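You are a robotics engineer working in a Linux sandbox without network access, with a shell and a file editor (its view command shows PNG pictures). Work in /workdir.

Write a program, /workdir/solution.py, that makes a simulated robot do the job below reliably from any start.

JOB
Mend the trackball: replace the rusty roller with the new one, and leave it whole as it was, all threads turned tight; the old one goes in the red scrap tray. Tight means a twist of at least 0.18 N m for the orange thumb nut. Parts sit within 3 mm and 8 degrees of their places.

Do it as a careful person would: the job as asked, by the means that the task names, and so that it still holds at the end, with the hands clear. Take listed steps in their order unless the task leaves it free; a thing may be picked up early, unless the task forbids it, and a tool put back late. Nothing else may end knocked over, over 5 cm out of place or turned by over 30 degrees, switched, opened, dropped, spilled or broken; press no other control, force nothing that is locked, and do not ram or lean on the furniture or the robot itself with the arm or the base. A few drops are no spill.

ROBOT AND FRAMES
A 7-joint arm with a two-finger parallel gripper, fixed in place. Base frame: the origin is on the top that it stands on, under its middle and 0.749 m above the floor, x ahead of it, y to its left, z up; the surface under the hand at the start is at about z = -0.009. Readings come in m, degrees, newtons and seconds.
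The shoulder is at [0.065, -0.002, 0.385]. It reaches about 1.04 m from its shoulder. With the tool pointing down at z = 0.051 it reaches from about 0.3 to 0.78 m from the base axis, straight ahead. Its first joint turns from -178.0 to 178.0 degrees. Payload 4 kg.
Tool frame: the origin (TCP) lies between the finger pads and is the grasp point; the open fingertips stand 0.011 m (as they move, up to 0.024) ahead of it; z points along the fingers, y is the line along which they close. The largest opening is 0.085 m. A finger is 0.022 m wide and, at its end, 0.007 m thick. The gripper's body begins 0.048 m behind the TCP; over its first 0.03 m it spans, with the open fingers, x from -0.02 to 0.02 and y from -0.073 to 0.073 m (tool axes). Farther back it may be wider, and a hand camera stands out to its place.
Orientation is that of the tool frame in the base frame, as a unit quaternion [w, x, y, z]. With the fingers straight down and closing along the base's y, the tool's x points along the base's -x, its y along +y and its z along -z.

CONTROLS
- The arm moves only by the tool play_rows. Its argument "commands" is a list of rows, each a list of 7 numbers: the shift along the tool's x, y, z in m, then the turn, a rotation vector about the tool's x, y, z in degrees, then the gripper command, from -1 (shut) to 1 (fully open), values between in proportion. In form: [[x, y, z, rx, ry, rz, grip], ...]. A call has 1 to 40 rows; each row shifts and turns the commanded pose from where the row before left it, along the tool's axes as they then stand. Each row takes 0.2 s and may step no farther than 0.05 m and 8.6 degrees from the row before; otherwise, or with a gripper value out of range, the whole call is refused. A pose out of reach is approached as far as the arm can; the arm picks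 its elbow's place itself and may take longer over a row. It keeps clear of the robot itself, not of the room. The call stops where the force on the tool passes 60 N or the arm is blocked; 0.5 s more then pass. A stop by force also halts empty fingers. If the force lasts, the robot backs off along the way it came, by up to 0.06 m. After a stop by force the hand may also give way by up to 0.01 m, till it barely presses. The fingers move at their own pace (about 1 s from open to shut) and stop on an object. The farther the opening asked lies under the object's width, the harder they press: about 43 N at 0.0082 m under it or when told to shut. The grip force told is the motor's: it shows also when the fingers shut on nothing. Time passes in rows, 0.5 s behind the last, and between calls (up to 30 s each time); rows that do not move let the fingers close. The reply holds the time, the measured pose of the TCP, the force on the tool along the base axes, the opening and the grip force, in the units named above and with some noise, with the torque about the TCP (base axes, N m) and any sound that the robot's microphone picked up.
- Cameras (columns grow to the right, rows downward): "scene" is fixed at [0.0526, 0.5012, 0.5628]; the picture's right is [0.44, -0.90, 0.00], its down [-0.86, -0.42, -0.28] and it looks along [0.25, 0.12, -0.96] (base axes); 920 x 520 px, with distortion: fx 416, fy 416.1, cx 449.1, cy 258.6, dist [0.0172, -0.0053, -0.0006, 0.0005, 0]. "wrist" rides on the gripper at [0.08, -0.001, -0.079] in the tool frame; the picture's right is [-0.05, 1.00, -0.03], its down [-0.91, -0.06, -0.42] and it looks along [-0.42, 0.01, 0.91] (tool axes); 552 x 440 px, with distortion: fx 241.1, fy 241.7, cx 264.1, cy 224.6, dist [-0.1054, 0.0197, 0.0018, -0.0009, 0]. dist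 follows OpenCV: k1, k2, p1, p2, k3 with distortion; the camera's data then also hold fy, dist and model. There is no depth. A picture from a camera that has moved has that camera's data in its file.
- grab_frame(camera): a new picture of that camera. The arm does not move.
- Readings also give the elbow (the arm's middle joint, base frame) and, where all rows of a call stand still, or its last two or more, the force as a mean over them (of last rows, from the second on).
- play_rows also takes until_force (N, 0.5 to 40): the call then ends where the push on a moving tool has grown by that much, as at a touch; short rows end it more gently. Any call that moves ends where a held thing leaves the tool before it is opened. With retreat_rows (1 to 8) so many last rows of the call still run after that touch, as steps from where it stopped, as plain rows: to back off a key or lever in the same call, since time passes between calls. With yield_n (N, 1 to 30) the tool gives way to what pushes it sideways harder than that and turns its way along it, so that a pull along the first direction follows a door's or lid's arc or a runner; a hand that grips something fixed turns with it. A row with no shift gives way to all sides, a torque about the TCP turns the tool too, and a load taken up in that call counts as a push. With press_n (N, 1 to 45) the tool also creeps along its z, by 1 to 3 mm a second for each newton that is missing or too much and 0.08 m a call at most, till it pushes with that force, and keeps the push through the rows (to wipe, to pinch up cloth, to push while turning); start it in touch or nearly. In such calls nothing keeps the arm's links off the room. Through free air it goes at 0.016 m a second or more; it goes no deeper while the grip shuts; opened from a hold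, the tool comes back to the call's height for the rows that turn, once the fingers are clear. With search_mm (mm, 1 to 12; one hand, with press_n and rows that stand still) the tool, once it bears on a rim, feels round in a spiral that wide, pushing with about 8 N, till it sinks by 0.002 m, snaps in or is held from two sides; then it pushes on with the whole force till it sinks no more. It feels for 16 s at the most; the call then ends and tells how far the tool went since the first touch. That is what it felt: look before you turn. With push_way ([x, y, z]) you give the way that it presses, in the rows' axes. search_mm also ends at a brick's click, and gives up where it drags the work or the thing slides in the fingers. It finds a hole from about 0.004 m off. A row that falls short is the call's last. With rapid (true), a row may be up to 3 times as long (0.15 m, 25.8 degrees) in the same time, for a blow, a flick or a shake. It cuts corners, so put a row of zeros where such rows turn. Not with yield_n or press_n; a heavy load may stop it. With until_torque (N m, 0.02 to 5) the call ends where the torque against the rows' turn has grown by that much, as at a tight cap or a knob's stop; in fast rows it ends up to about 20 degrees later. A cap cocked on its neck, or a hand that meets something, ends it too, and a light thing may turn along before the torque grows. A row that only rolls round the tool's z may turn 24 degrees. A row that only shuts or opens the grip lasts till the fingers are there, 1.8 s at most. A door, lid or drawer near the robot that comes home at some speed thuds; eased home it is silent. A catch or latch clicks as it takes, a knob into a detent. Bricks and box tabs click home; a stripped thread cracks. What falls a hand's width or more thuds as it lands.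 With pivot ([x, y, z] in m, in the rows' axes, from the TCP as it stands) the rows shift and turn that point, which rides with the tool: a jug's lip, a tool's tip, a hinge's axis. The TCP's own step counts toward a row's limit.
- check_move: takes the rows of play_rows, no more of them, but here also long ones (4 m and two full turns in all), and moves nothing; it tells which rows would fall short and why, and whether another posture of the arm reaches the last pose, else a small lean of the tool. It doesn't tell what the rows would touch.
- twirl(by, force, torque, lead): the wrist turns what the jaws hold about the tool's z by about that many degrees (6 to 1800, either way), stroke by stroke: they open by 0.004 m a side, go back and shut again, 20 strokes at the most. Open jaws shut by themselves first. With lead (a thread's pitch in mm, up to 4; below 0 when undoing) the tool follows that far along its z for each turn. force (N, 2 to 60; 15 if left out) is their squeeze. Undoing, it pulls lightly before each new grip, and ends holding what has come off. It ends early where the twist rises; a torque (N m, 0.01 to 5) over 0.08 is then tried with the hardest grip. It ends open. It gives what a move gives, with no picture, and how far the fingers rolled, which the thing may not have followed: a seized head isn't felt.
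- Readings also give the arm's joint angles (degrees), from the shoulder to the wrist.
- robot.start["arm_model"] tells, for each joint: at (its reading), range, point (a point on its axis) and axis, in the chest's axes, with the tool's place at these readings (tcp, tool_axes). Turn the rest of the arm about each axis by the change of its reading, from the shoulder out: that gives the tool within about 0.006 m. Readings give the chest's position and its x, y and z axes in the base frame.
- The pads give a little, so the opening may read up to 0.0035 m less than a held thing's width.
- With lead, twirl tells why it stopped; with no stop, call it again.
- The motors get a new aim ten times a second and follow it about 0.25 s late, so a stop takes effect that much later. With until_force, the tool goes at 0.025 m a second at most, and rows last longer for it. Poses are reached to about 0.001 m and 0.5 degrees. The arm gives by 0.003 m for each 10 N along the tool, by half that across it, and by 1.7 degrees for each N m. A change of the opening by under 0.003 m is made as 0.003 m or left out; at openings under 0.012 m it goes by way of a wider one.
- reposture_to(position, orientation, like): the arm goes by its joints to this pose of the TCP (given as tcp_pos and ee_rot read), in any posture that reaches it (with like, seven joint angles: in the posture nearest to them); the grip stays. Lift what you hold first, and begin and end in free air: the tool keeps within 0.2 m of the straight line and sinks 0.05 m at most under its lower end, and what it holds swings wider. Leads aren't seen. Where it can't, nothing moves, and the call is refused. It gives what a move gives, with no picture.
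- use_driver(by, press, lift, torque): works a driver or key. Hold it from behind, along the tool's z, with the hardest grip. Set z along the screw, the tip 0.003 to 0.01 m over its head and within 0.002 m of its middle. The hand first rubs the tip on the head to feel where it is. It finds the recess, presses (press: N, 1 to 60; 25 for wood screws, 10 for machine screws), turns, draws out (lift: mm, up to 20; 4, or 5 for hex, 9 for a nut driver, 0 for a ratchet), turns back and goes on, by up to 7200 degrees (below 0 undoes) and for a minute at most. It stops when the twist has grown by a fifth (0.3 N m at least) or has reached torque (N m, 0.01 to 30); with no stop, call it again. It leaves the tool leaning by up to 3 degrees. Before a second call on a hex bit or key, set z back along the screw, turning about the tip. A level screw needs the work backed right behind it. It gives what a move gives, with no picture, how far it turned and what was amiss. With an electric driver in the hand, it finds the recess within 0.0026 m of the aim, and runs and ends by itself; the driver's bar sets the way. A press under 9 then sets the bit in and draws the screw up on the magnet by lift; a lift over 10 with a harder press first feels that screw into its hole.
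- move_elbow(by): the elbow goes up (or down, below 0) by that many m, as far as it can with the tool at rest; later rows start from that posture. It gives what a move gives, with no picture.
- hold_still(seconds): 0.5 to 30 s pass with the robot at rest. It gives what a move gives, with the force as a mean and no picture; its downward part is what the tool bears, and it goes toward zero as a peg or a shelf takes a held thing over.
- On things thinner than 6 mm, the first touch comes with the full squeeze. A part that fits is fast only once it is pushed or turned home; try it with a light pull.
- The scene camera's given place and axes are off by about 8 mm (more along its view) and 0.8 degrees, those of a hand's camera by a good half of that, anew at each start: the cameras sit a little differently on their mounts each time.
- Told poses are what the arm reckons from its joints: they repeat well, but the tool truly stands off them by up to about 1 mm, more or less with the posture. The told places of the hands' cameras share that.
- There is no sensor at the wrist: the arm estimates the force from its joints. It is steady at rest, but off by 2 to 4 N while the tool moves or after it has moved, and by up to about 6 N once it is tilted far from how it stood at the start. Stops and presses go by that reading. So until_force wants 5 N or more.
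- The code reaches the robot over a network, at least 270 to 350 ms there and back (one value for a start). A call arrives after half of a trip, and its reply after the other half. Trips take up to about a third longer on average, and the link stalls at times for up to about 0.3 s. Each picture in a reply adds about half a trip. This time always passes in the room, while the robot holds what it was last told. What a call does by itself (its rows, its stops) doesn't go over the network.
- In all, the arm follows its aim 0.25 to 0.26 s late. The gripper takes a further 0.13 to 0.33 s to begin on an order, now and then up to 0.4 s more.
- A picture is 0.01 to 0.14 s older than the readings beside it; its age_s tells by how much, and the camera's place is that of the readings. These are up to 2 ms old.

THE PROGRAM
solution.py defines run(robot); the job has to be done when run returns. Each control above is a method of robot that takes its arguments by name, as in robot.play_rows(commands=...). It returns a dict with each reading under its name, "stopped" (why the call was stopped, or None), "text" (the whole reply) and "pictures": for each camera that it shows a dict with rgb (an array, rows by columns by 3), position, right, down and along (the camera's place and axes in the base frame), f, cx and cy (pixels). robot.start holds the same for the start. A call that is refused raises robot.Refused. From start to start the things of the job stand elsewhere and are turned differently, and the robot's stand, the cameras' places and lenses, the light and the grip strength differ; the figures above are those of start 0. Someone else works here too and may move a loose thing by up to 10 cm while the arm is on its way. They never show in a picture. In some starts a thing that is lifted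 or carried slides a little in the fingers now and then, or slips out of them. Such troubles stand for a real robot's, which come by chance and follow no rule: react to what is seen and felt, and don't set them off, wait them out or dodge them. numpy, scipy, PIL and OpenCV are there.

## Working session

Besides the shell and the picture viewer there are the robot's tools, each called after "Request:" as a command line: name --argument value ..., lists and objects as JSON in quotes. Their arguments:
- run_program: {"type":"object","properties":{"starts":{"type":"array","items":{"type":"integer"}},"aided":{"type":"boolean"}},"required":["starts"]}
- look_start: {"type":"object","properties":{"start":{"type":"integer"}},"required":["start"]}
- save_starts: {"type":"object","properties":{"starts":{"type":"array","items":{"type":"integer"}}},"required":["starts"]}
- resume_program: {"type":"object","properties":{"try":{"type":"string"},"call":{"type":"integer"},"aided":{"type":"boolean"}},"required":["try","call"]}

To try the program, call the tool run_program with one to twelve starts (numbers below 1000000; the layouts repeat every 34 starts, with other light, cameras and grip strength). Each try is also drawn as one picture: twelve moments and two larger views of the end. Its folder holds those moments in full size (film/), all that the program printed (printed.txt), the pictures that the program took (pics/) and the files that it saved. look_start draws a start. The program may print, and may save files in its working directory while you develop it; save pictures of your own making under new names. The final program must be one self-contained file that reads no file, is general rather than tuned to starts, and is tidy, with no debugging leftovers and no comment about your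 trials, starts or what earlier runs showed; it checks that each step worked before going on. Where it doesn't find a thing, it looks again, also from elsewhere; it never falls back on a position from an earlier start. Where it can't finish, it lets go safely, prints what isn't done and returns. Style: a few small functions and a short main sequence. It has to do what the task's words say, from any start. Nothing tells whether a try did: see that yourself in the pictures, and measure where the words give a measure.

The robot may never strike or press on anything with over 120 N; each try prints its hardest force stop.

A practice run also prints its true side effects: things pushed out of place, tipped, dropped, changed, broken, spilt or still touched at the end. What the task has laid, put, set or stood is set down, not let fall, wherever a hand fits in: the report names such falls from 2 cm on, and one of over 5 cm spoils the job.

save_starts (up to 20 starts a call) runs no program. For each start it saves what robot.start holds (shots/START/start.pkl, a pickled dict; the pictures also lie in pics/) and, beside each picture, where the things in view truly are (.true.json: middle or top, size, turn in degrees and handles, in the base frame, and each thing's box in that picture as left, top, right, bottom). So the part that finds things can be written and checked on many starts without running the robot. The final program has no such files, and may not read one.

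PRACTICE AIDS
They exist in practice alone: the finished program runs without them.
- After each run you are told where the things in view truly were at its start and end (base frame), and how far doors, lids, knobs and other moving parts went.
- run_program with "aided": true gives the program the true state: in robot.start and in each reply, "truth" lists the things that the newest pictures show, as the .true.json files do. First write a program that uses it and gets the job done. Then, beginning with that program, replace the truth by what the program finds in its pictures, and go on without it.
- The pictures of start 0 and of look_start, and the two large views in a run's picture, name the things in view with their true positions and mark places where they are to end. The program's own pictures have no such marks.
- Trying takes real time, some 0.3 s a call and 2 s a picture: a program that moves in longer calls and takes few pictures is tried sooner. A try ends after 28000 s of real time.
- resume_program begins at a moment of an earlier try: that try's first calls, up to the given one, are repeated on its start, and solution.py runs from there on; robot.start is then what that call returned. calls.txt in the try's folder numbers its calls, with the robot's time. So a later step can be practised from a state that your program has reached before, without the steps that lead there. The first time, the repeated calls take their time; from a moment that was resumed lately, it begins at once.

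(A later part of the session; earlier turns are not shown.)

View /workdir/dev/ov_scene_0.png

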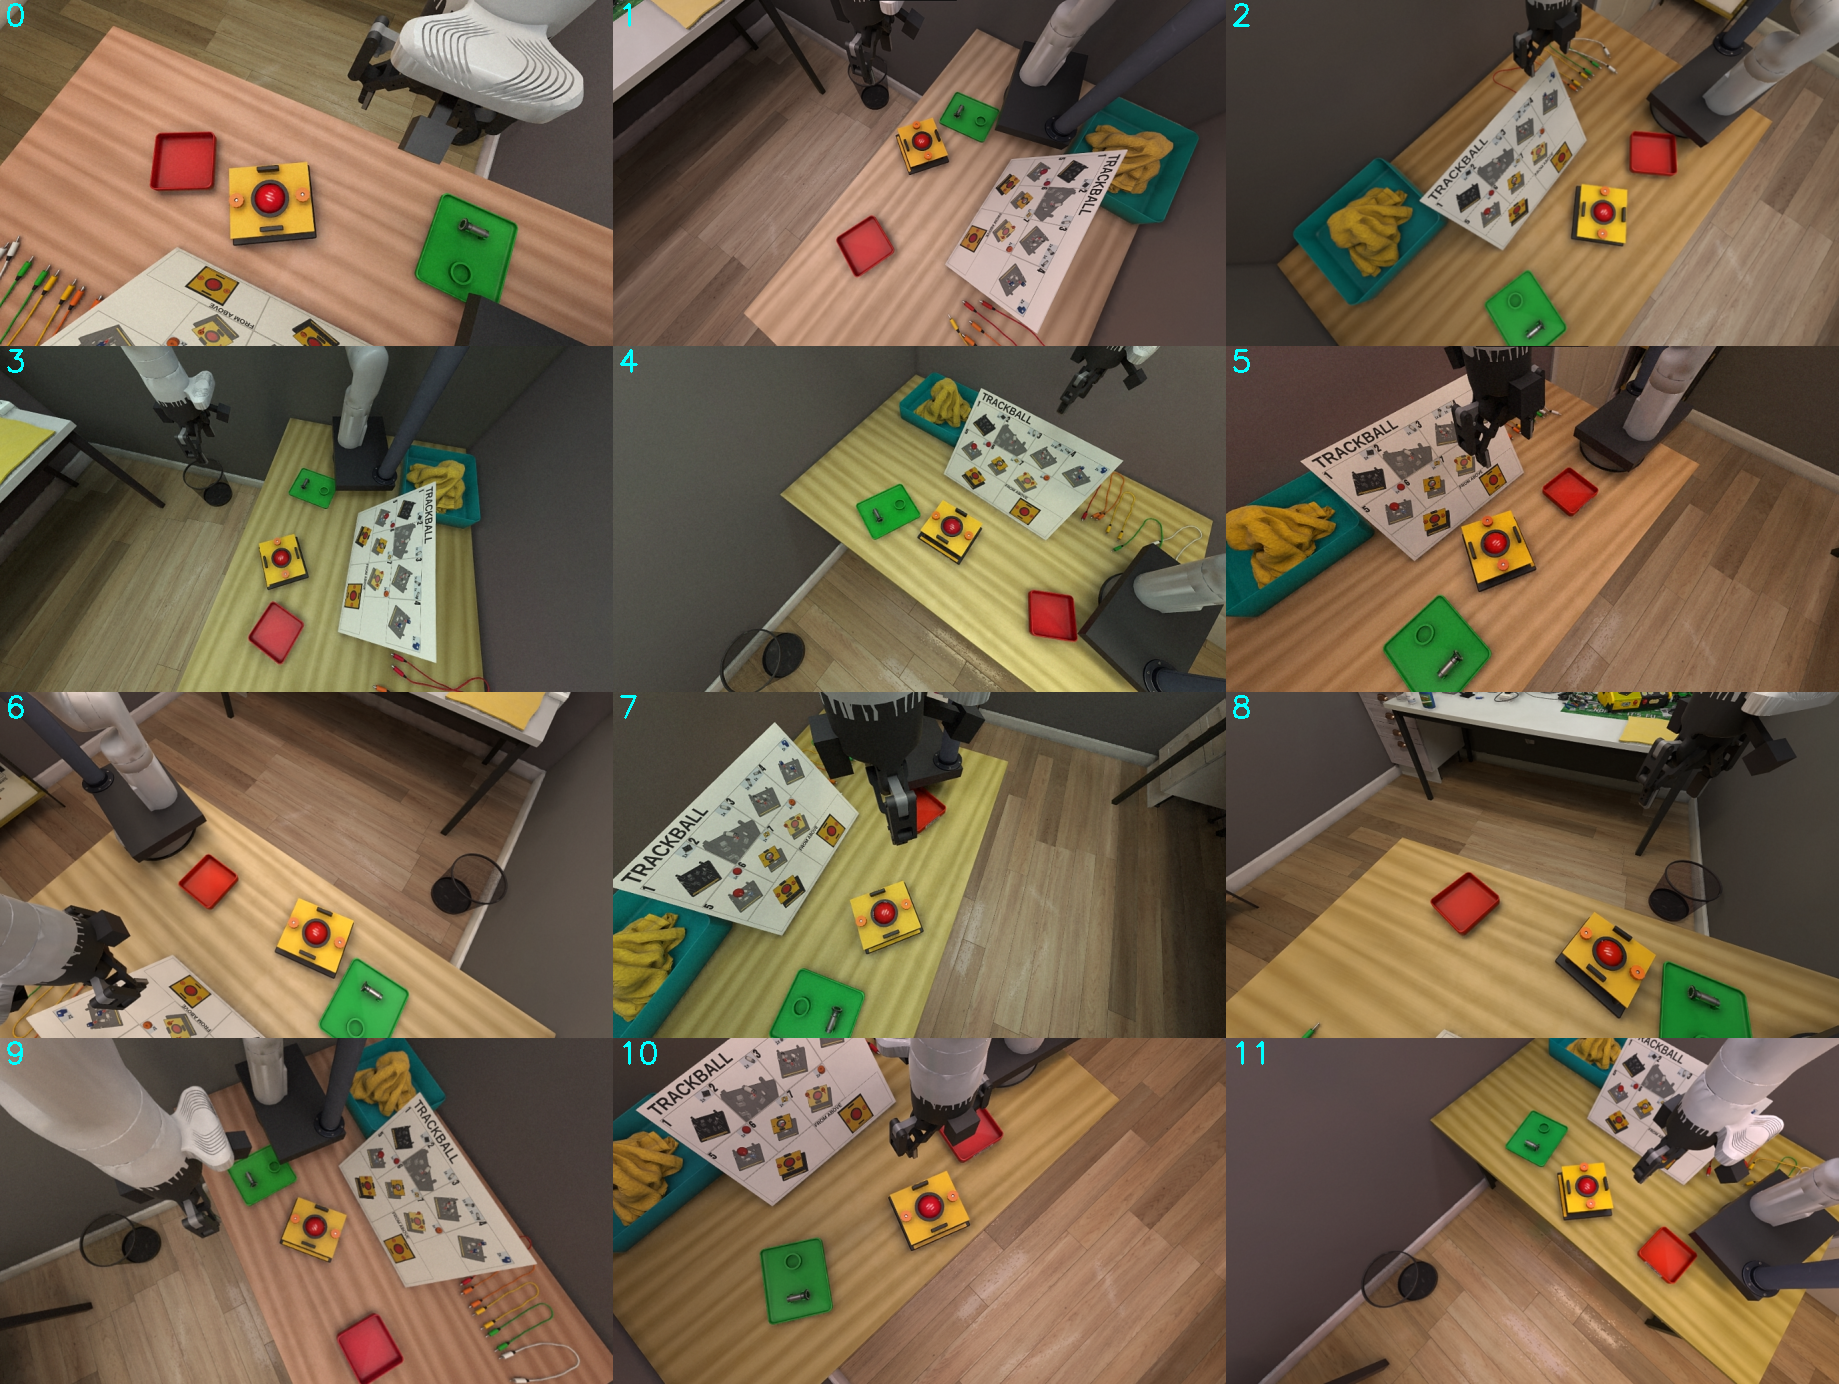

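View /workdir/dev/ov_scene_12.png

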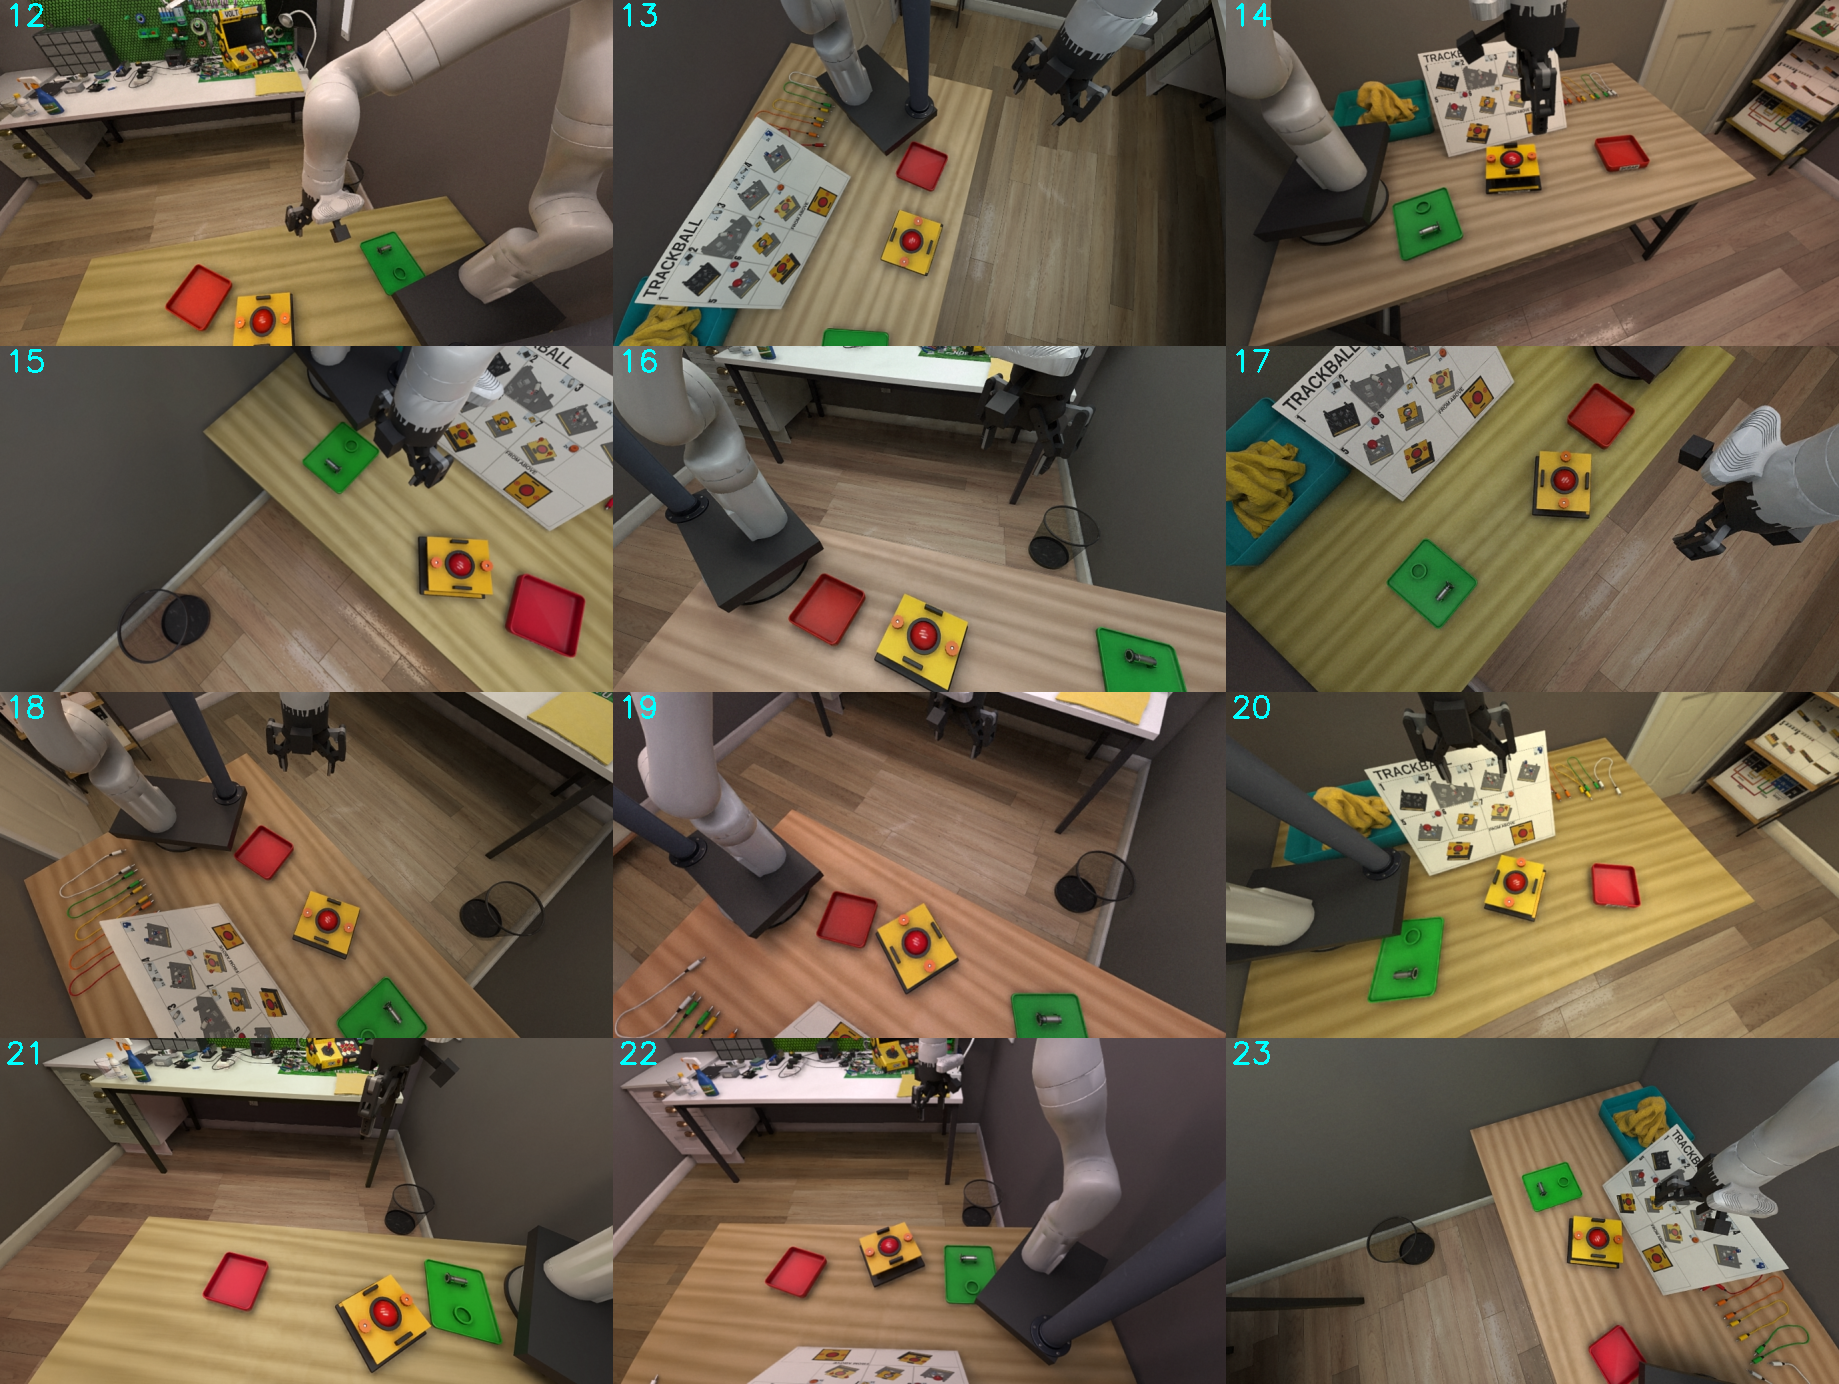

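View /workdir/dev/ov_scene_24.png

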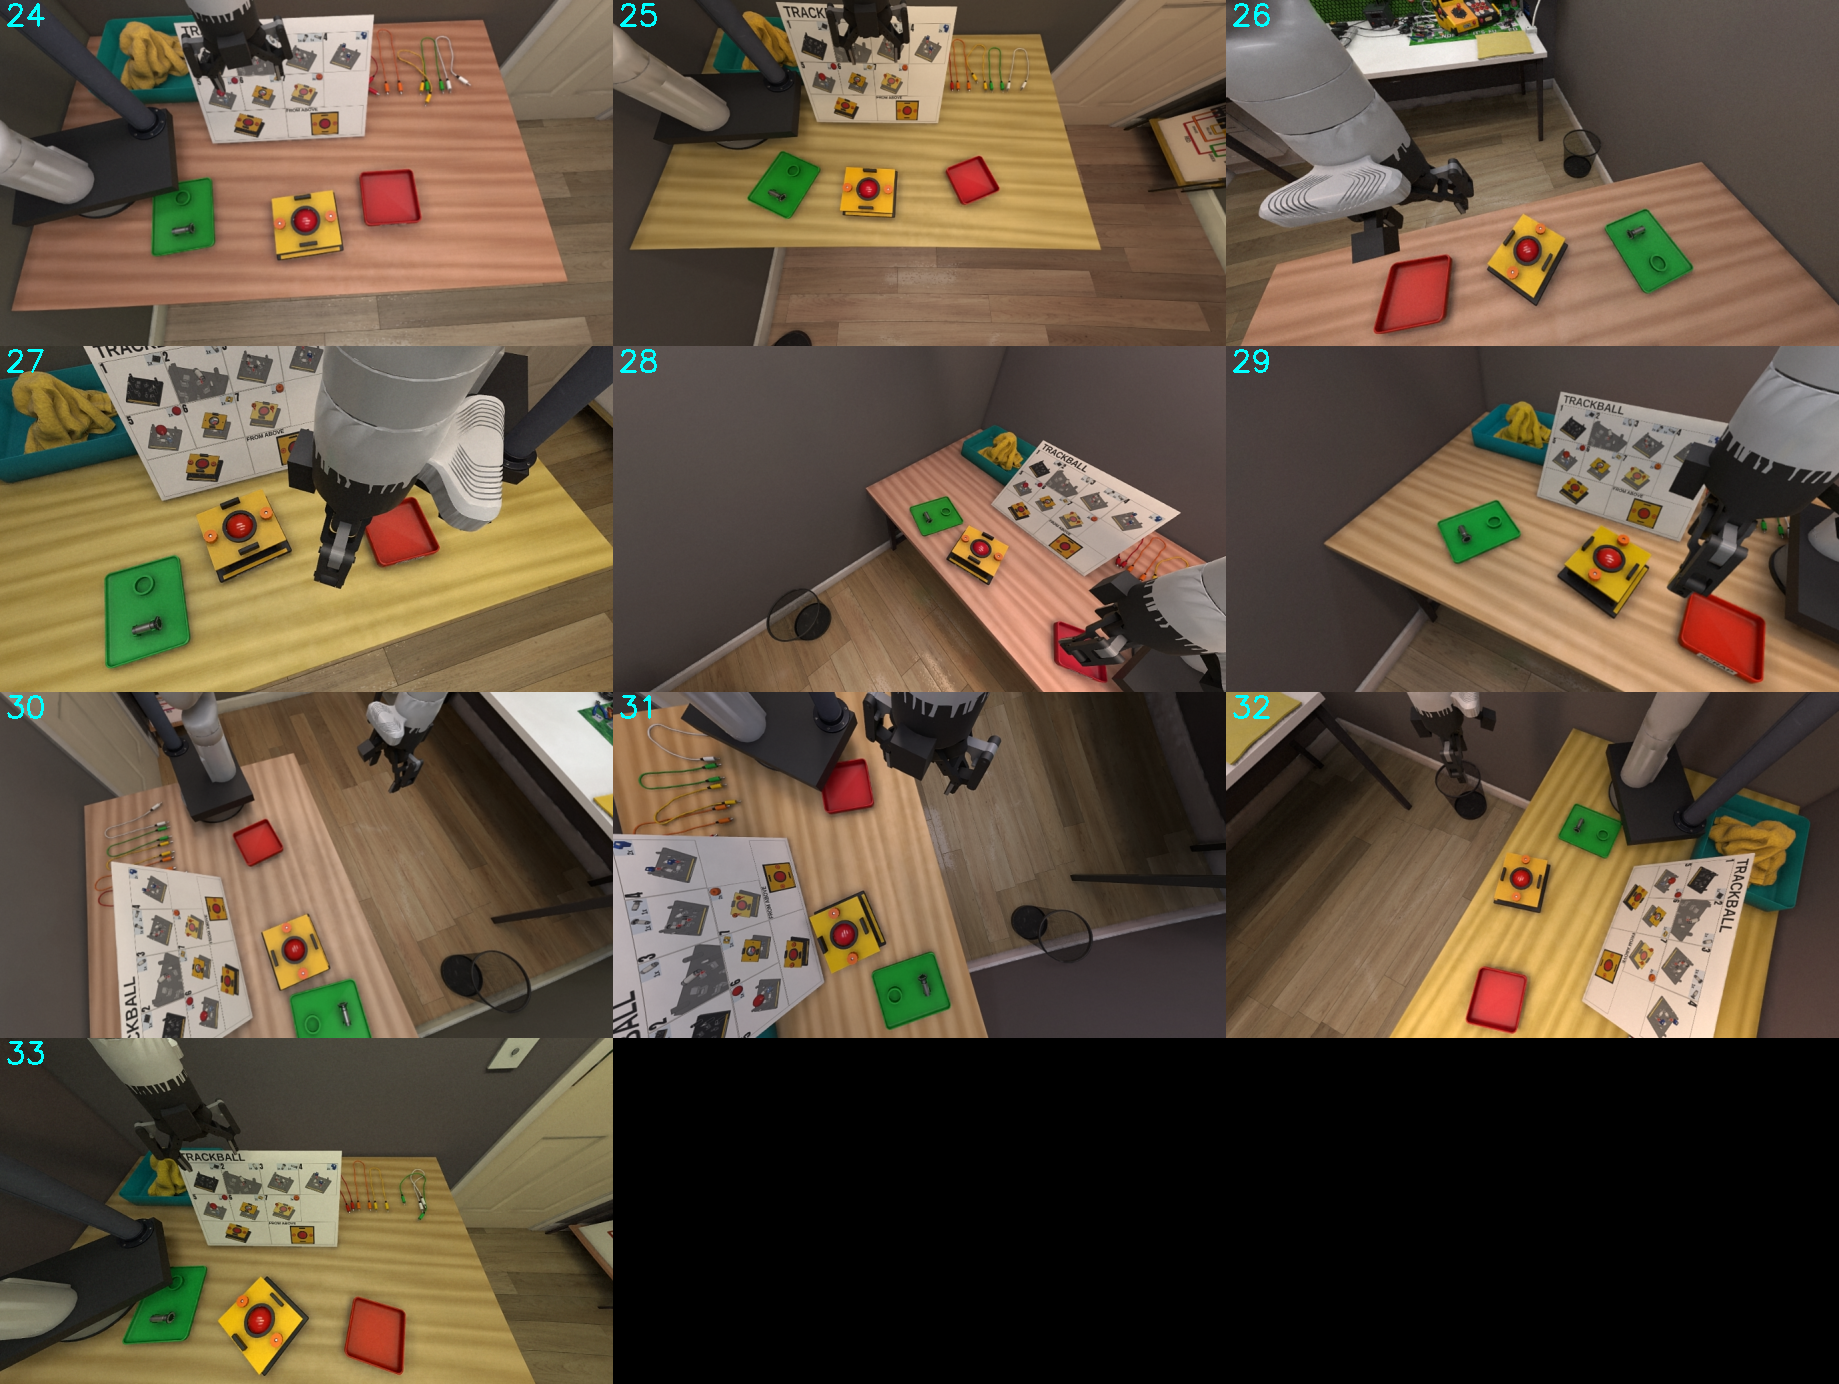

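```bash
cd /workdir; cat > dev/lib0.py <<'E'
import numpy as np, cv2, pickle, json
from scipy.spatial.transform import Rotation as Rot
def Rq(q): return Rot.from_quat([q[1],q[2],q[3],q[0]]).as_matrix()
def down(yaw):
    c,s=np.cos(np.radians(yaw)),np.sin(np.radians(yaw))
    return np.array([[c,s,0],[s,-c,0],[0,0,-1.]])
def rv(v): return Rot.from_rotvec(v,degrees=True).as_matrix()
class A:
    def __init__(s,robot):
        s.r=robot; s.g=1.; s.n=0; s.truth={}; s.take(robot.start)
    def take(s,o):
        s.o=o
        if 'tcp_pos' in o: s.p=np.array(o['tcp_pos']); s.R=Rq(o['ee_rot'])
        tr=o.get('truth')
        if tr:
            s.tr=tr
        return o
    def show(s,tag=''):
        print('---',tag,s.o['text'].replace('\n',' | ').split('| elbow')[0], '||', s.o['text'].split('chest axes')[-1].split('\n',1)[-1][:400] ,s.o['stopped'])
    def go(s,p,R=None,g=None,step=.04,ang=8,hold=0,**kw):
        R=s.R if R is None else R
        if g is not None: s.g=g
        p=np.array(p,float)
        r=Rot.from_matrix(s.R.T@R).as_rotvec(degrees=True)
        n=int(max(1,np.ceil(np.linalg.norm(p-s.p)/step),np.ceil(np.linalg.norm(r)/ang)))
        rows=[];Rc=s.R
        for i in range(n):
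            rows.append([*map(float,Rc.T@(p-s.p)/n),*map(float,r/n),s.g]); Rc=Rc@rv(r/n)
        rows+=[[0,0,0,0,0,0,s.g]]*hold
        return s.take(s.r.play_rows(commands=rows,**kw))
    def grip(s,w,n=1):
        s.g=float(np.clip(w/0.085*2-1,-1,1))
        return s.take(s.r.play_rows(commands=[[0,0,0,0,0,0,s.g]]*n))
    def snap(s,name,cam='wrist'):
        o=s.r.grab_frame(camera=cam); s.take(o)
        d=dict(o['pictures'][cam]); d['p']=s.p; d['R']=s.R; d['truth']=o.get('truth')
        pickle.dump(d,open(f'{name}.pkl','wb'))
        cv2.imwrite(f'{name}.png',d['rgb'][:,:,::-1])
        return d
E
cat dev/lib0.py > solution.py; cat >> solution.py <<'E'
def run(robot):
    a=A(robot)
    print(robot.start.keys()); print(robot.start['truth'])
    T={t['name']:t for t in (a.tr if isinstance(a.tr,list) else a.tr['things'])}
    c=np.array(T['trackball base']['centre']); yaw=T['trackball base']['yaw']
    o=a.go([c[0],c[1],.2],down(210)); print(o.keys(), o['pictures'].keys()); print(o['text'])
    o=robot.grab_frame(camera='wrist'); print(o.keys()); print(o['text'])
    a.snap('a0')
    a.go([c[0],c[1],.11],down(210)); a.show(); a.snap('a1'); a.snap('s1','scene')
    a.go([c[0],c[1],.11],down(300)); a.show(); a.snap('a2')
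    a.go([c[0],c[1],.2],down(360)); a.show(); a.snap('a3')
    for i,(y,z,x) in enumerate([(.42,.2,-.07),(.52,.2,-.07),(.62,.2,-.07),(.6,.13,-.02),(.5,.13,-.02),(.4,.13,-.02)]):
        a.go([x+.02,y,z+.02],rv([0,25,0])@down(0)); a.show(); a.snap(f'l{i}')
    a.go([.15,.45,.25],down(0))
    a.go([.247,.204,.15],down(-90)); a.show(); a.snap('r0')
    a.go([.247,.204,.06],down(-90)); a.show(); a.snap('r1'); a.snap('s2','scene')
    a.go([.247,.204,.06],down(0)); a.show(); a.snap('r2')
E
```

```text
(no output)
```

Request:
run_program --starts '[0]' --aided true

```text
start 0: the program ran to its end; ended at 34 s after 30 calls; force stops 0; side effects: none; picture: runs/004_start0/film.png
truly, at the start (base frame, m): trackball base middle [0.123, 0.592, 0.03], turned 120.0 degrees; new roller middle [0.247, 0.204, 0.012], turned 89.0 degrees; red ball middle [0.123, 0.592, 0.047], turned 120.0 degrees; trackball cover middle [0.123, 0.592, 0.062], turned 120.0 degrees; orange thumb nut middle [0.154, 0.54, 0.064], turned 120.0 degrees; orange thumb nut middle [0.092, 0.645, 0.064], turned 120.0 degrees; rusty roller middle [0.148, 0.612, 0.024], turned 120.0 degrees; scrap top [0.125, 0.804, -0.005], turned 117.0 degrees; spares tray middle [0.205, 0.2, 0.002], turned 89.0 degrees; trackball leaflet middle [-0.131, 0.516, 0.123], turned 91.0 degrees
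truly, at the end (base frame, m): trackball base middle [0.123, 0.592, 0.03], turned 120.0 degrees; new roller middle [0.247, 0.204, 0.012], turned 89.0 degrees; red ball middle [0.123, 0.592, 0.047], turned 120.0 degrees; trackball cover middle [0.123, 0.592, 0.062], turned 120.0 degrees; orange thumb nut middle [0.154, 0.54, 0.064], turned 120.0 degrees; orange thumb nut middle [0.092, 0.645, 0.064], turned 120.0 degrees; rusty roller middle [0.148, 0.612, 0.024], turned 120.0 degrees; scrap top [0.125, 0.804, -0.005], turned 117.0 degrees; spares tray middle [0.205, 0.2, 0.002], turned 89.0 degrees
 -0.2] | wrist_torque: [-0.02, 0.16, -0.22] | gripper_width: 0.0853 | grasp_force: 0.1 | joint angles: [54.8, 92.7, -100.6, 75.1, 95.2, 97.9, 175.3]  || : [[1.0, 0.0, 0.0], [0.0, 1.0, 0.0], [0.0, 0.0, 1.0]] None
---  t: 16.9 | tcp_pos: [0.1121, 0.5822, 0.1206] | ee_rot: [-0.005, 0.885, -0.466, -0.014] | wrist_force: [0.8, 0.2, -0.5] | wrist_torque: [0.02, 0.16, -0.24] | gripper_width: 0.0853 | grasp_force: 0.0 | joint angles: [54.7, 92.7, -100.6, 75.2, 95.2, 97.8, 175.3]  || : [[1.0, 0.0, 0.0], [0.0, 1.0, 0.0], [0.0, 0.0, 1.0]] None
---  t: 18.4 | tcp_pos: [0.1122, 0.5823, 0.1207] | ee_rot: [-0.005, 0.885, -0.466, -0.014] | wrist_force: [0.8, 0.2, -0.5] | wrist_torque: [0.02, 0.16, -0.24] | gripper_width: 0.0853 | grasp_force: 0.0 | joint angles: [54.7, 92.7, -100.6, 75.2, 95.2, 97.8, 175.3]  || : [[1.0, 0.0, 0.0], [0.0, 1.0, 0.0], [0.0, 0.0, 1.0]] None
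---  t: 19.9 | tcp_pos: [0.1115, 0.5819, 0.1207] | ee_rot: [-0.006, 0.887, -0.462, -0.015] | wrist_force: [0.4, 0.8, -0.4] | wrist_torque: [-0.04, 0.1, -0.2] | gripper_width: 0.0853 | grasp_force: 0.0 | joint angles: [54.3, 90.8, -97.5, 75.4, 92.7, 95.3, 175.5]  || : [[1.0, 0.0, 0.0], [0.0, 1.0, 0.0], [0.0, 0.0, 1.0]] None
---  t: 21.4 | tcp_pos: [0.1097, 0.5793, 0.1203] | ee_rot: [-0.008, 0.889, -0.458, -0.019] | wrist_force: [0.9, 0.3, 0.1] | wrist_torque: [-0.01, 0.22, -0.24] | gripper_width: 0.0853 | grasp_force: 0.1 | joint angles: [53.8, 91.0, -97.7, 76.6, 92.7, 94.9, 175.3]  || : [[1.0, 0.0, 0.0], [0.0, 1.0, 0.0], [0.0, 0.0, 1.0]] None
---  t: 25.8 | tcp_pos: [0.2462, 0.2038, 0.1502] | ee_rot: [0.001, 0.707, -0.707, -0.001] | wrist_force: [1.0, -0.2, -0.4] | wrist_torque: [0.03, 0.18, -0.1] | gripper_width: 0.0853 | grasp_force: 0.1 | joint angles: [1.9, 87.8, -104.6, 135.6, 77.9, 98.5, 131.3]  || : [[1.0, -0.0001, 0.0], [0.0001, 1.0, 0.0], [0.0, 0.0, 1.0]] None
---  t: 27.8 | tcp_pos: [0.2468, 0.2041, 0.0597] | ee_rot: [-0.002, -0.707, 0.707, -0.001] | wrist_force: [1.2, 1.5, 0.3] | wrist_torque: [-0.24, 0.25, -0.02] | gripper_width: 0.0853 | grasp_force: 0.2 | joint angles: [0.8, 97.2, -88.8, 136.9, 95.5, 94.5, 132.5]  || : [[1.0, 0.0, 0.0], [0.0, 1.0, 0.0], [0.0, 0.0, 1.0]] None
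---  t: 33.6 | tcp_pos: [0.2472, 0.2041, 0.0601] | ee_rot: [-0.001, 1.0, 0.002, -0.001] | wrist_force: [0.8, 0.2, -0.2] | wrist_torque: [-0.05, 0.24, -0.16] | gripper_width: 0.0853 | grasp_force: 0.0 | joint angles: [43.4, 45.1, -5.0, 138.6, 136.6, 4.9, 176.6]  || : [[1.0, 0.0, 0.0], [0.0, 1.0, 0.0], [0.0, 0.0, 1.0]] None
```

```bash
cd /workdir; ls -R runs/004_start0 | head -80; cat runs/004_start0/printed.txt | cut -c1-900; cat runs/004_start0/calls.txt | cut -c1-250
```

```text
runs/004_start0:
a0.pkl
a0.png
a1.pkl
a1.png
a2.pkl
a2.png
a3.pkl
a3.png
calls.txt
film
film.png
l0.pkl
l0.png
l1.pkl
l1.png
l2.pkl
l2.png
l3.pkl
l3.png
l4.pkl
l4.png
l5.pkl
l5.png
pics
printed.txt
r0.pkl
r0.png
r1.pkl
r1.png
r2.pkl
r2.png
s1.pkl
s1.png
s2.pkl
s2.png
solution.py

runs/004_start0/film:
00_0s.png
01_5s.png
02_5s.png
03_11s.png
04_17s.png
05_23s.png
06_23s.png
07_28s.png
08_29s.png
09_34s.png
10_34s.png
11_34s.png

runs/004_start0/pics:
000_scene.json
000_scene.png
000_wrist.json
000_wrist.png
002_wrist.json
002_wrist.png
003_wrist.json
003_wrist.png
005_wrist.json
005_wrist.png
006_scene.json
006_scene.png
008_wrist.json
008_wrist.png
011_wrist.json
011_wrist.png
013_wrist.json
013_wrist.png
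015_wrist.json
015_wrist.png
018_wrist.json
018_wrist.png
020_wrist.json
020_wrist.png
022_wrist.json
022_wrist.png
024_wrist.json
dict_keys(['stopped', 'text', 't', 'tcp_pos', 'ee_rot', 'wrist_force', 'wrist_torque', 'gripper_width', 'grasp_force', 'joint angles', 'elbow', 'chest position', 'chest axes', 'truth', 'pictures', 'arm_model'])
[{'name': 'trackball base', 'centre': [0.123, 0.592, 0.03], 'size': [0.168, 0.156, 0.079], 'yaw': 120.0, 'tilt': 0, 'foot_top_z': [-0.009, 0.07]}, {'name': 'new roller', 'centre': [0.247, 0.204, 0.012], 'size': [0.049, 0.027, 0.027], 'yaw': 89.0, 'tilt': 0, 'foot_top_z': [-0.002, 0.025]}, {'name': 'red ball', 'centre': [0.123, 0.592, 0.047], 'size': [0.06, 0.06, 0.06], 'yaw': 120.0, 'tilt': 1, 'foot_top_z': [0.017, 0.078]}, {'name': 'trackball cover', 'centre': [0.123, 0.592, 0.062], 'size': [0.154, 0.135, 0.021], 'yaw': 120.0, 'tilt': 0, 'foot_top_z': [0.052, 0.073]}, {'name': 'orange thumb nut', 'centre': [0.154, 0.54, 0.064], 'size': [0.026, 0.026, 0.016], 'yaw': 120.0, 'tilt': 0, 'foot_top_z': [0.056, 0.072]}, {'name': 'orange thumb nut', 'centre': [0.092, 0.645, 0.064], 'size': [0.026, 0.026, 0.016], 'yaw': 120.0, 'tilt': 0, 'foot_top_z': [0.056, 0.072]}, {'name': 'rusty roller', 'c
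dict_keys(['stopped', 'text', 't', 'tcp_pos', 'ee_rot', 'wrist_force', 'wrist_torque', 'gripper_width', 'grasp_force', 'joint angles', 'elbow', "joints allow a turn about the tool's z of", 'chest position', 'chest axes', 'truth', 'pictures']) dict_keys([])
t: 2.0
tcp_pos: [0.1222, 0.5925, 0.1991]
ee_rot: [-0.002, -0.259, 0.966, -0.001]
wrist_force: [2.1, -1.6, -0.1]
wrist_torque: [0.35, 0.13, -0.11]
gripper_width: 0.0853
grasp_force: 0.1
joint angles: [76.6, 50.6, -15.0, 68.5, 12.9, 62.6, 117.7]
elbow: [0.141, 0.314, 0.653]
joints allow a turn about the tool's z of: [310.0, -80.0]
chest position: [-0.0, -0.0001, 0.3848]
chest axes: [[1.0, 0.0001, 0.0], [-0.0001, 1.0, 0.0], [0.0, 0.0, 1.0]]
dict_keys(['stopped', 'text', 'taken', 'truth', 'pictures'])
taken
---  t: 4.4 | tcp_pos: [0.1236, 0.5912, 0.1099] | ee_rot: [0.001, -0.258, 0.966, 0.001] | wrist_force: [0.2, 0.0, 0.1] | wrist_torque: [0.01, 0.1, 0.02] | gripper_width: 0.0853 | grasp_force: 0.2 | joint angles: [77.3, 57.3, -12.9, 72.6, 14.0, 51.4, 116.8]  || : [[1.0, 0.0, 0.0], [0.0, 1.0, 0.0], [0.0, 0.0, 1.0]] None
---  t: 9.6 | tcp_pos: [0.1233, 0.5924, 0.111] | ee_rot: [0.0, 0.866, -0.5, -0.001] | wrist_force: [0.5, -0.8, 0.5] | wrist_torque: [0.1, 0.1, -0.19] | gripper_width: 0.0853 | grasp_force: 0.1 | joint angles: [55.7, 80.6, -77.8, 70.9, 77.0, 81.6, 175.4]  || : [[1.0, 0.0, 0.0], [0.0, 1.0, 0.0], [0.0, 0.0, 1.0]] None
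---  t: 11.4 | tcp_pos: [0.1238, 0.5926, 0.1136] | ee_rot: [-0.001, 0.873, -0.488, -0.001] | wrist_force: [0.1, -1.2, 0.1] | wrist_torque: [0.15, 0.04, -0.16] | gripper_width: 0.0853 | grasp_force: 0.1 | joint angles: [55.2, 86.5, -88.8, 70.7, 86.3, 89.9, 175.6]  || : [[1.0, 0.0, 0.0], [0.0, 1.0, 0.0], [0.0, 0.0, 1.0]] None
---  t: 13.1 | tcp_pos: [0.1178, 0.5868, 0.1163] | ee_rot: [0.001, 0.879, -0.477, -0.007] | wrist_force: [1.0, -0.8, -0.2] | wrist_torque: [0.21, 0.19, -0.17] | gripper_width: 0.0853 | grasp_force: 0.1 | joint angles: [55.1, 91.7, -98.3, 72.7, 93.7, 96.8, 175.5]  || : [[1.0, 0.0, 0.0], [0.0, 1.0, 0.0], [0.0, 0.0, 1.0]] None
---  t: 15.4 | tcp_pos: [0.1119, 0.5821, 0.1207] | ee_rot: [-0.004, 0.885, -0.466, -0.014] | wrist_force: [0.8, 0.5, -0.2] | wrist_torque: [-0.02, 0.16, -0.22] | gripper_width: 0.0853 | grasp_force: 0.1 | joint angles: [54.8, 92.7, -100.6, 75.1, 95.2, 97.9, 175.3]  || : [[1.0, 0.0, 0.0], [0.0, 1.0, 0.0], [0.0, 0.0, 1.0]] None
---  t: 16.9 | tcp_pos: [0.1121, 0.5822, 0.1206] | ee_rot: [-0.005, 0.885, -0.466, -0.014] | wrist_force: [0.8, 0.2, -0.5] | wrist_torque: [0.02, 0.16, -0.24] | gripper_width: 0.0853 | grasp_force: 0.0 | joint angles: [54.7, 92.7, -100.6, 75.2, 95.2, 97.8, 175.3]  || : [[1.0, 0.0, 0.0], [0.0, 1.0, 0.0], [0.0, 0.0, 1.0]] None
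---  t: 18.4 | tcp_pos: [0.1122, 0.5823, 0.1207] | ee_rot: [-0.005, 0.885, -0.466, -0.014] | wrist_force: [0.8, 0.2, -0.5] | wrist_torque: [0.02, 0.16, -0.24] | gripper_width: 0.0853 | grasp_force: 0.0 | joint angles: [54.7, 92.7, -100.6, 75.2, 95.2, 97.8, 175.3]  || : [[1.0, 0.0, 0.0], [0.0, 1.0, 0.0], [0.0, 0.0, 1.0]] None
---  t: 19.9 | tcp_pos: [0.1115, 0.5819, 0.1207] | ee_rot: [-0.006, 0.887, -0.462, -0.015] | wrist_force: [0.4, 0.8, -0.4] | wrist_torque: [-0.04, 0.1, -0.2] | gripper_width: 0.0853 | grasp_force: 0.0 | joint angles: [54.3, 90.8, -97.5, 75.4, 92.7, 95.3, 175.5]  || : [[1.0, 0.0, 0.0], [0.0, 1.0, 0.0], [0.0, 0.0, 1.0]] None
---  t: 21.4 | tcp_pos: [0.1097, 0.5793, 0.1203] | ee_rot: [-0.008, 0.889, -0.458, -0.019] | wrist_force: [0.9, 0.3, 0.1] | wrist_torque: [-0.01, 0.22, -0.24] | gripper_width: 0.0853 | grasp_force: 0.1 | joint angles: [53.8, 91.0, -97.7, 76.6, 92.7, 94.9, 175.3]  || : [[1.0, 0.0, 0.0], [0.0, 1.0, 0.0], [0.0, 0.0, 1.0]] None
---  t: 25.8 | tcp_pos: [0.2462, 0.2038, 0.1502] | ee_rot: [0.001, 0.707, -0.707, -0.001] | wrist_force: [1.0, -0.2, -0.4] | wrist_torque: [0.03, 0.18, -0.1] | gripper_width: 0.0853 | grasp_force: 0.1 | joint angles: [1.9, 87.8, -104.6, 135.6, 77.9, 98.5, 131.3]  || : [[1.0, -0.0001, 0.0], [0.0001, 1.0, 0.0], [0.0, 0.0, 1.0]] None
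---  t: 27.8 | tcp_pos: [0.2468, 0.2041, 0.0597] | ee_rot: [-0.002, -0.707, 0.707, -0.001] | wrist_force: [1.2, 1.5, 0.3] | wrist_torque: [-0.24, 0.25, -0.02] | gripper_width: 0.0853 | grasp_force: 0.2 | joint angles: [0.8, 97.2, -88.8, 136.9, 95.5, 94.5, 132.5]  || : [[1.0, 0.0, 0.0], [0.0, 1.0, 0.0], [0.0, 0.0, 1.0]] None
---  t: 33.6 | tcp_pos: [0.2472, 0.2041, 0.0601] | ee_rot: [-0.001, 1.0, 0.002, -0.001] | wrist_force: [0.8, 0.2, -0.2] | wrist_torque: [-0.05, 0.24, -0.16] | gripper_width: 0.0853 | grasp_force: 0.0 | joint angles: [43.4, 45.1, -5.0, 138.6, 136.6, 4.9, 176.6]  || : [[1.0, 0.0, 0.0], [0.0, 1.0, 0.0], [0.0, 0.0, 1.0]] None
1 2.0 s play_rows
2 2.3 s grab_frame
3 2.8 s grab_frame
4 4.4 s play_rows
5 4.7 s grab_frame
6 5.1 s grab_frame
7 9.6 s play_rows
8 9.9 s grab_frame
9 11.4 s play_rows
10 11.7 s grab_frame
11 13.1 s play_rows
12 13.5 s grab_frame
13 15.4 s play_rows
14 15.8 s grab_frame
15 16.9 s play_rows
16 17.2 s grab_frame
17 18.4 s play_rows
18 18.7 s grab_frame
19 19.9 s play_rows
20 20.2 s grab_frame
21 21.4 s play_rows
22 21.7 s grab_frame
23 22.8 s play_rows
24 25.8 s play_rows
25 26.1 s grab_frame
26 27.8 s play_rows
27 28.1 s grab_frame
28 28.5 s grab_frame
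29 33.6 s play_rows
30 34.0 s grab_frame
```

View /workdir/runs/004_start0/film.png

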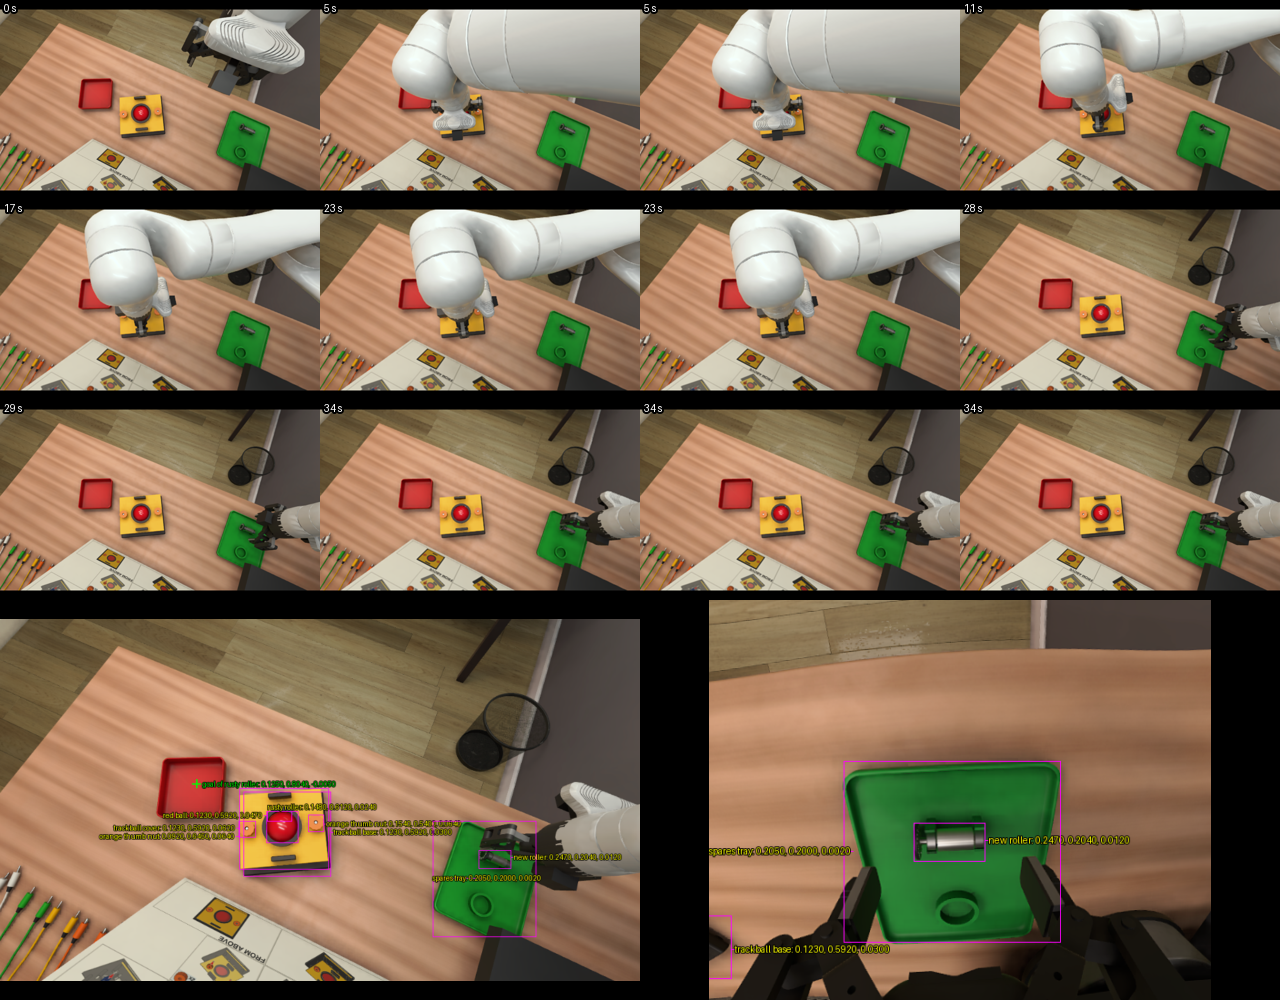

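```bash
cd /workdir; cat > dev/mont.py <<'E'
import sys, cv2, numpy as np
# usage: mont.py out cols scale [crop x0,y0,x1,y1|-] files
out,cols,sc,crop=sys.argv[1],int(sys.argv[2]),float(sys.argv[3]),sys.argv[4]
ims=[]
for f in sys.argv[5:]:
    im=cv2.imread(f)
    if crop!='-':
        x0,y0,x1,y1=map(int,crop.split(',')); im=im[y0:y1,x0:x1]
    im=cv2.resize(im,None,fx=sc,fy=sc,interpolation=cv2.INTER_CUBIC if sc>1 else cv2.INTER_AREA)
    cv2.putText(im,'/'.join(f.split('/')[1:]).replace('pics/',''),(4,14),0,.45,(255,255,0),1); ims.append(im)
H=max(i.shape[0] for i in ims);W=max(i.shape[1] for i in ims)
ims=[cv2.copyMakeBorder(i,0,H-i.shape[0],0,W-i.shape[1],0) for i in ims]
while len(ims)%cols: ims.append(np.zeros_like(ims[0]))
cv2.imwrite(out,np.vstack([np.hstack(ims[i:i+cols]) for i in range(0,len(ims),cols)]))
E
R=runs/004_start0; python3 dev/mont.py dev/m.png 2 1.7 - $R/a1.png $R/a2.png $R/r1.png $R/r2.png
```

```text
(no output)
```

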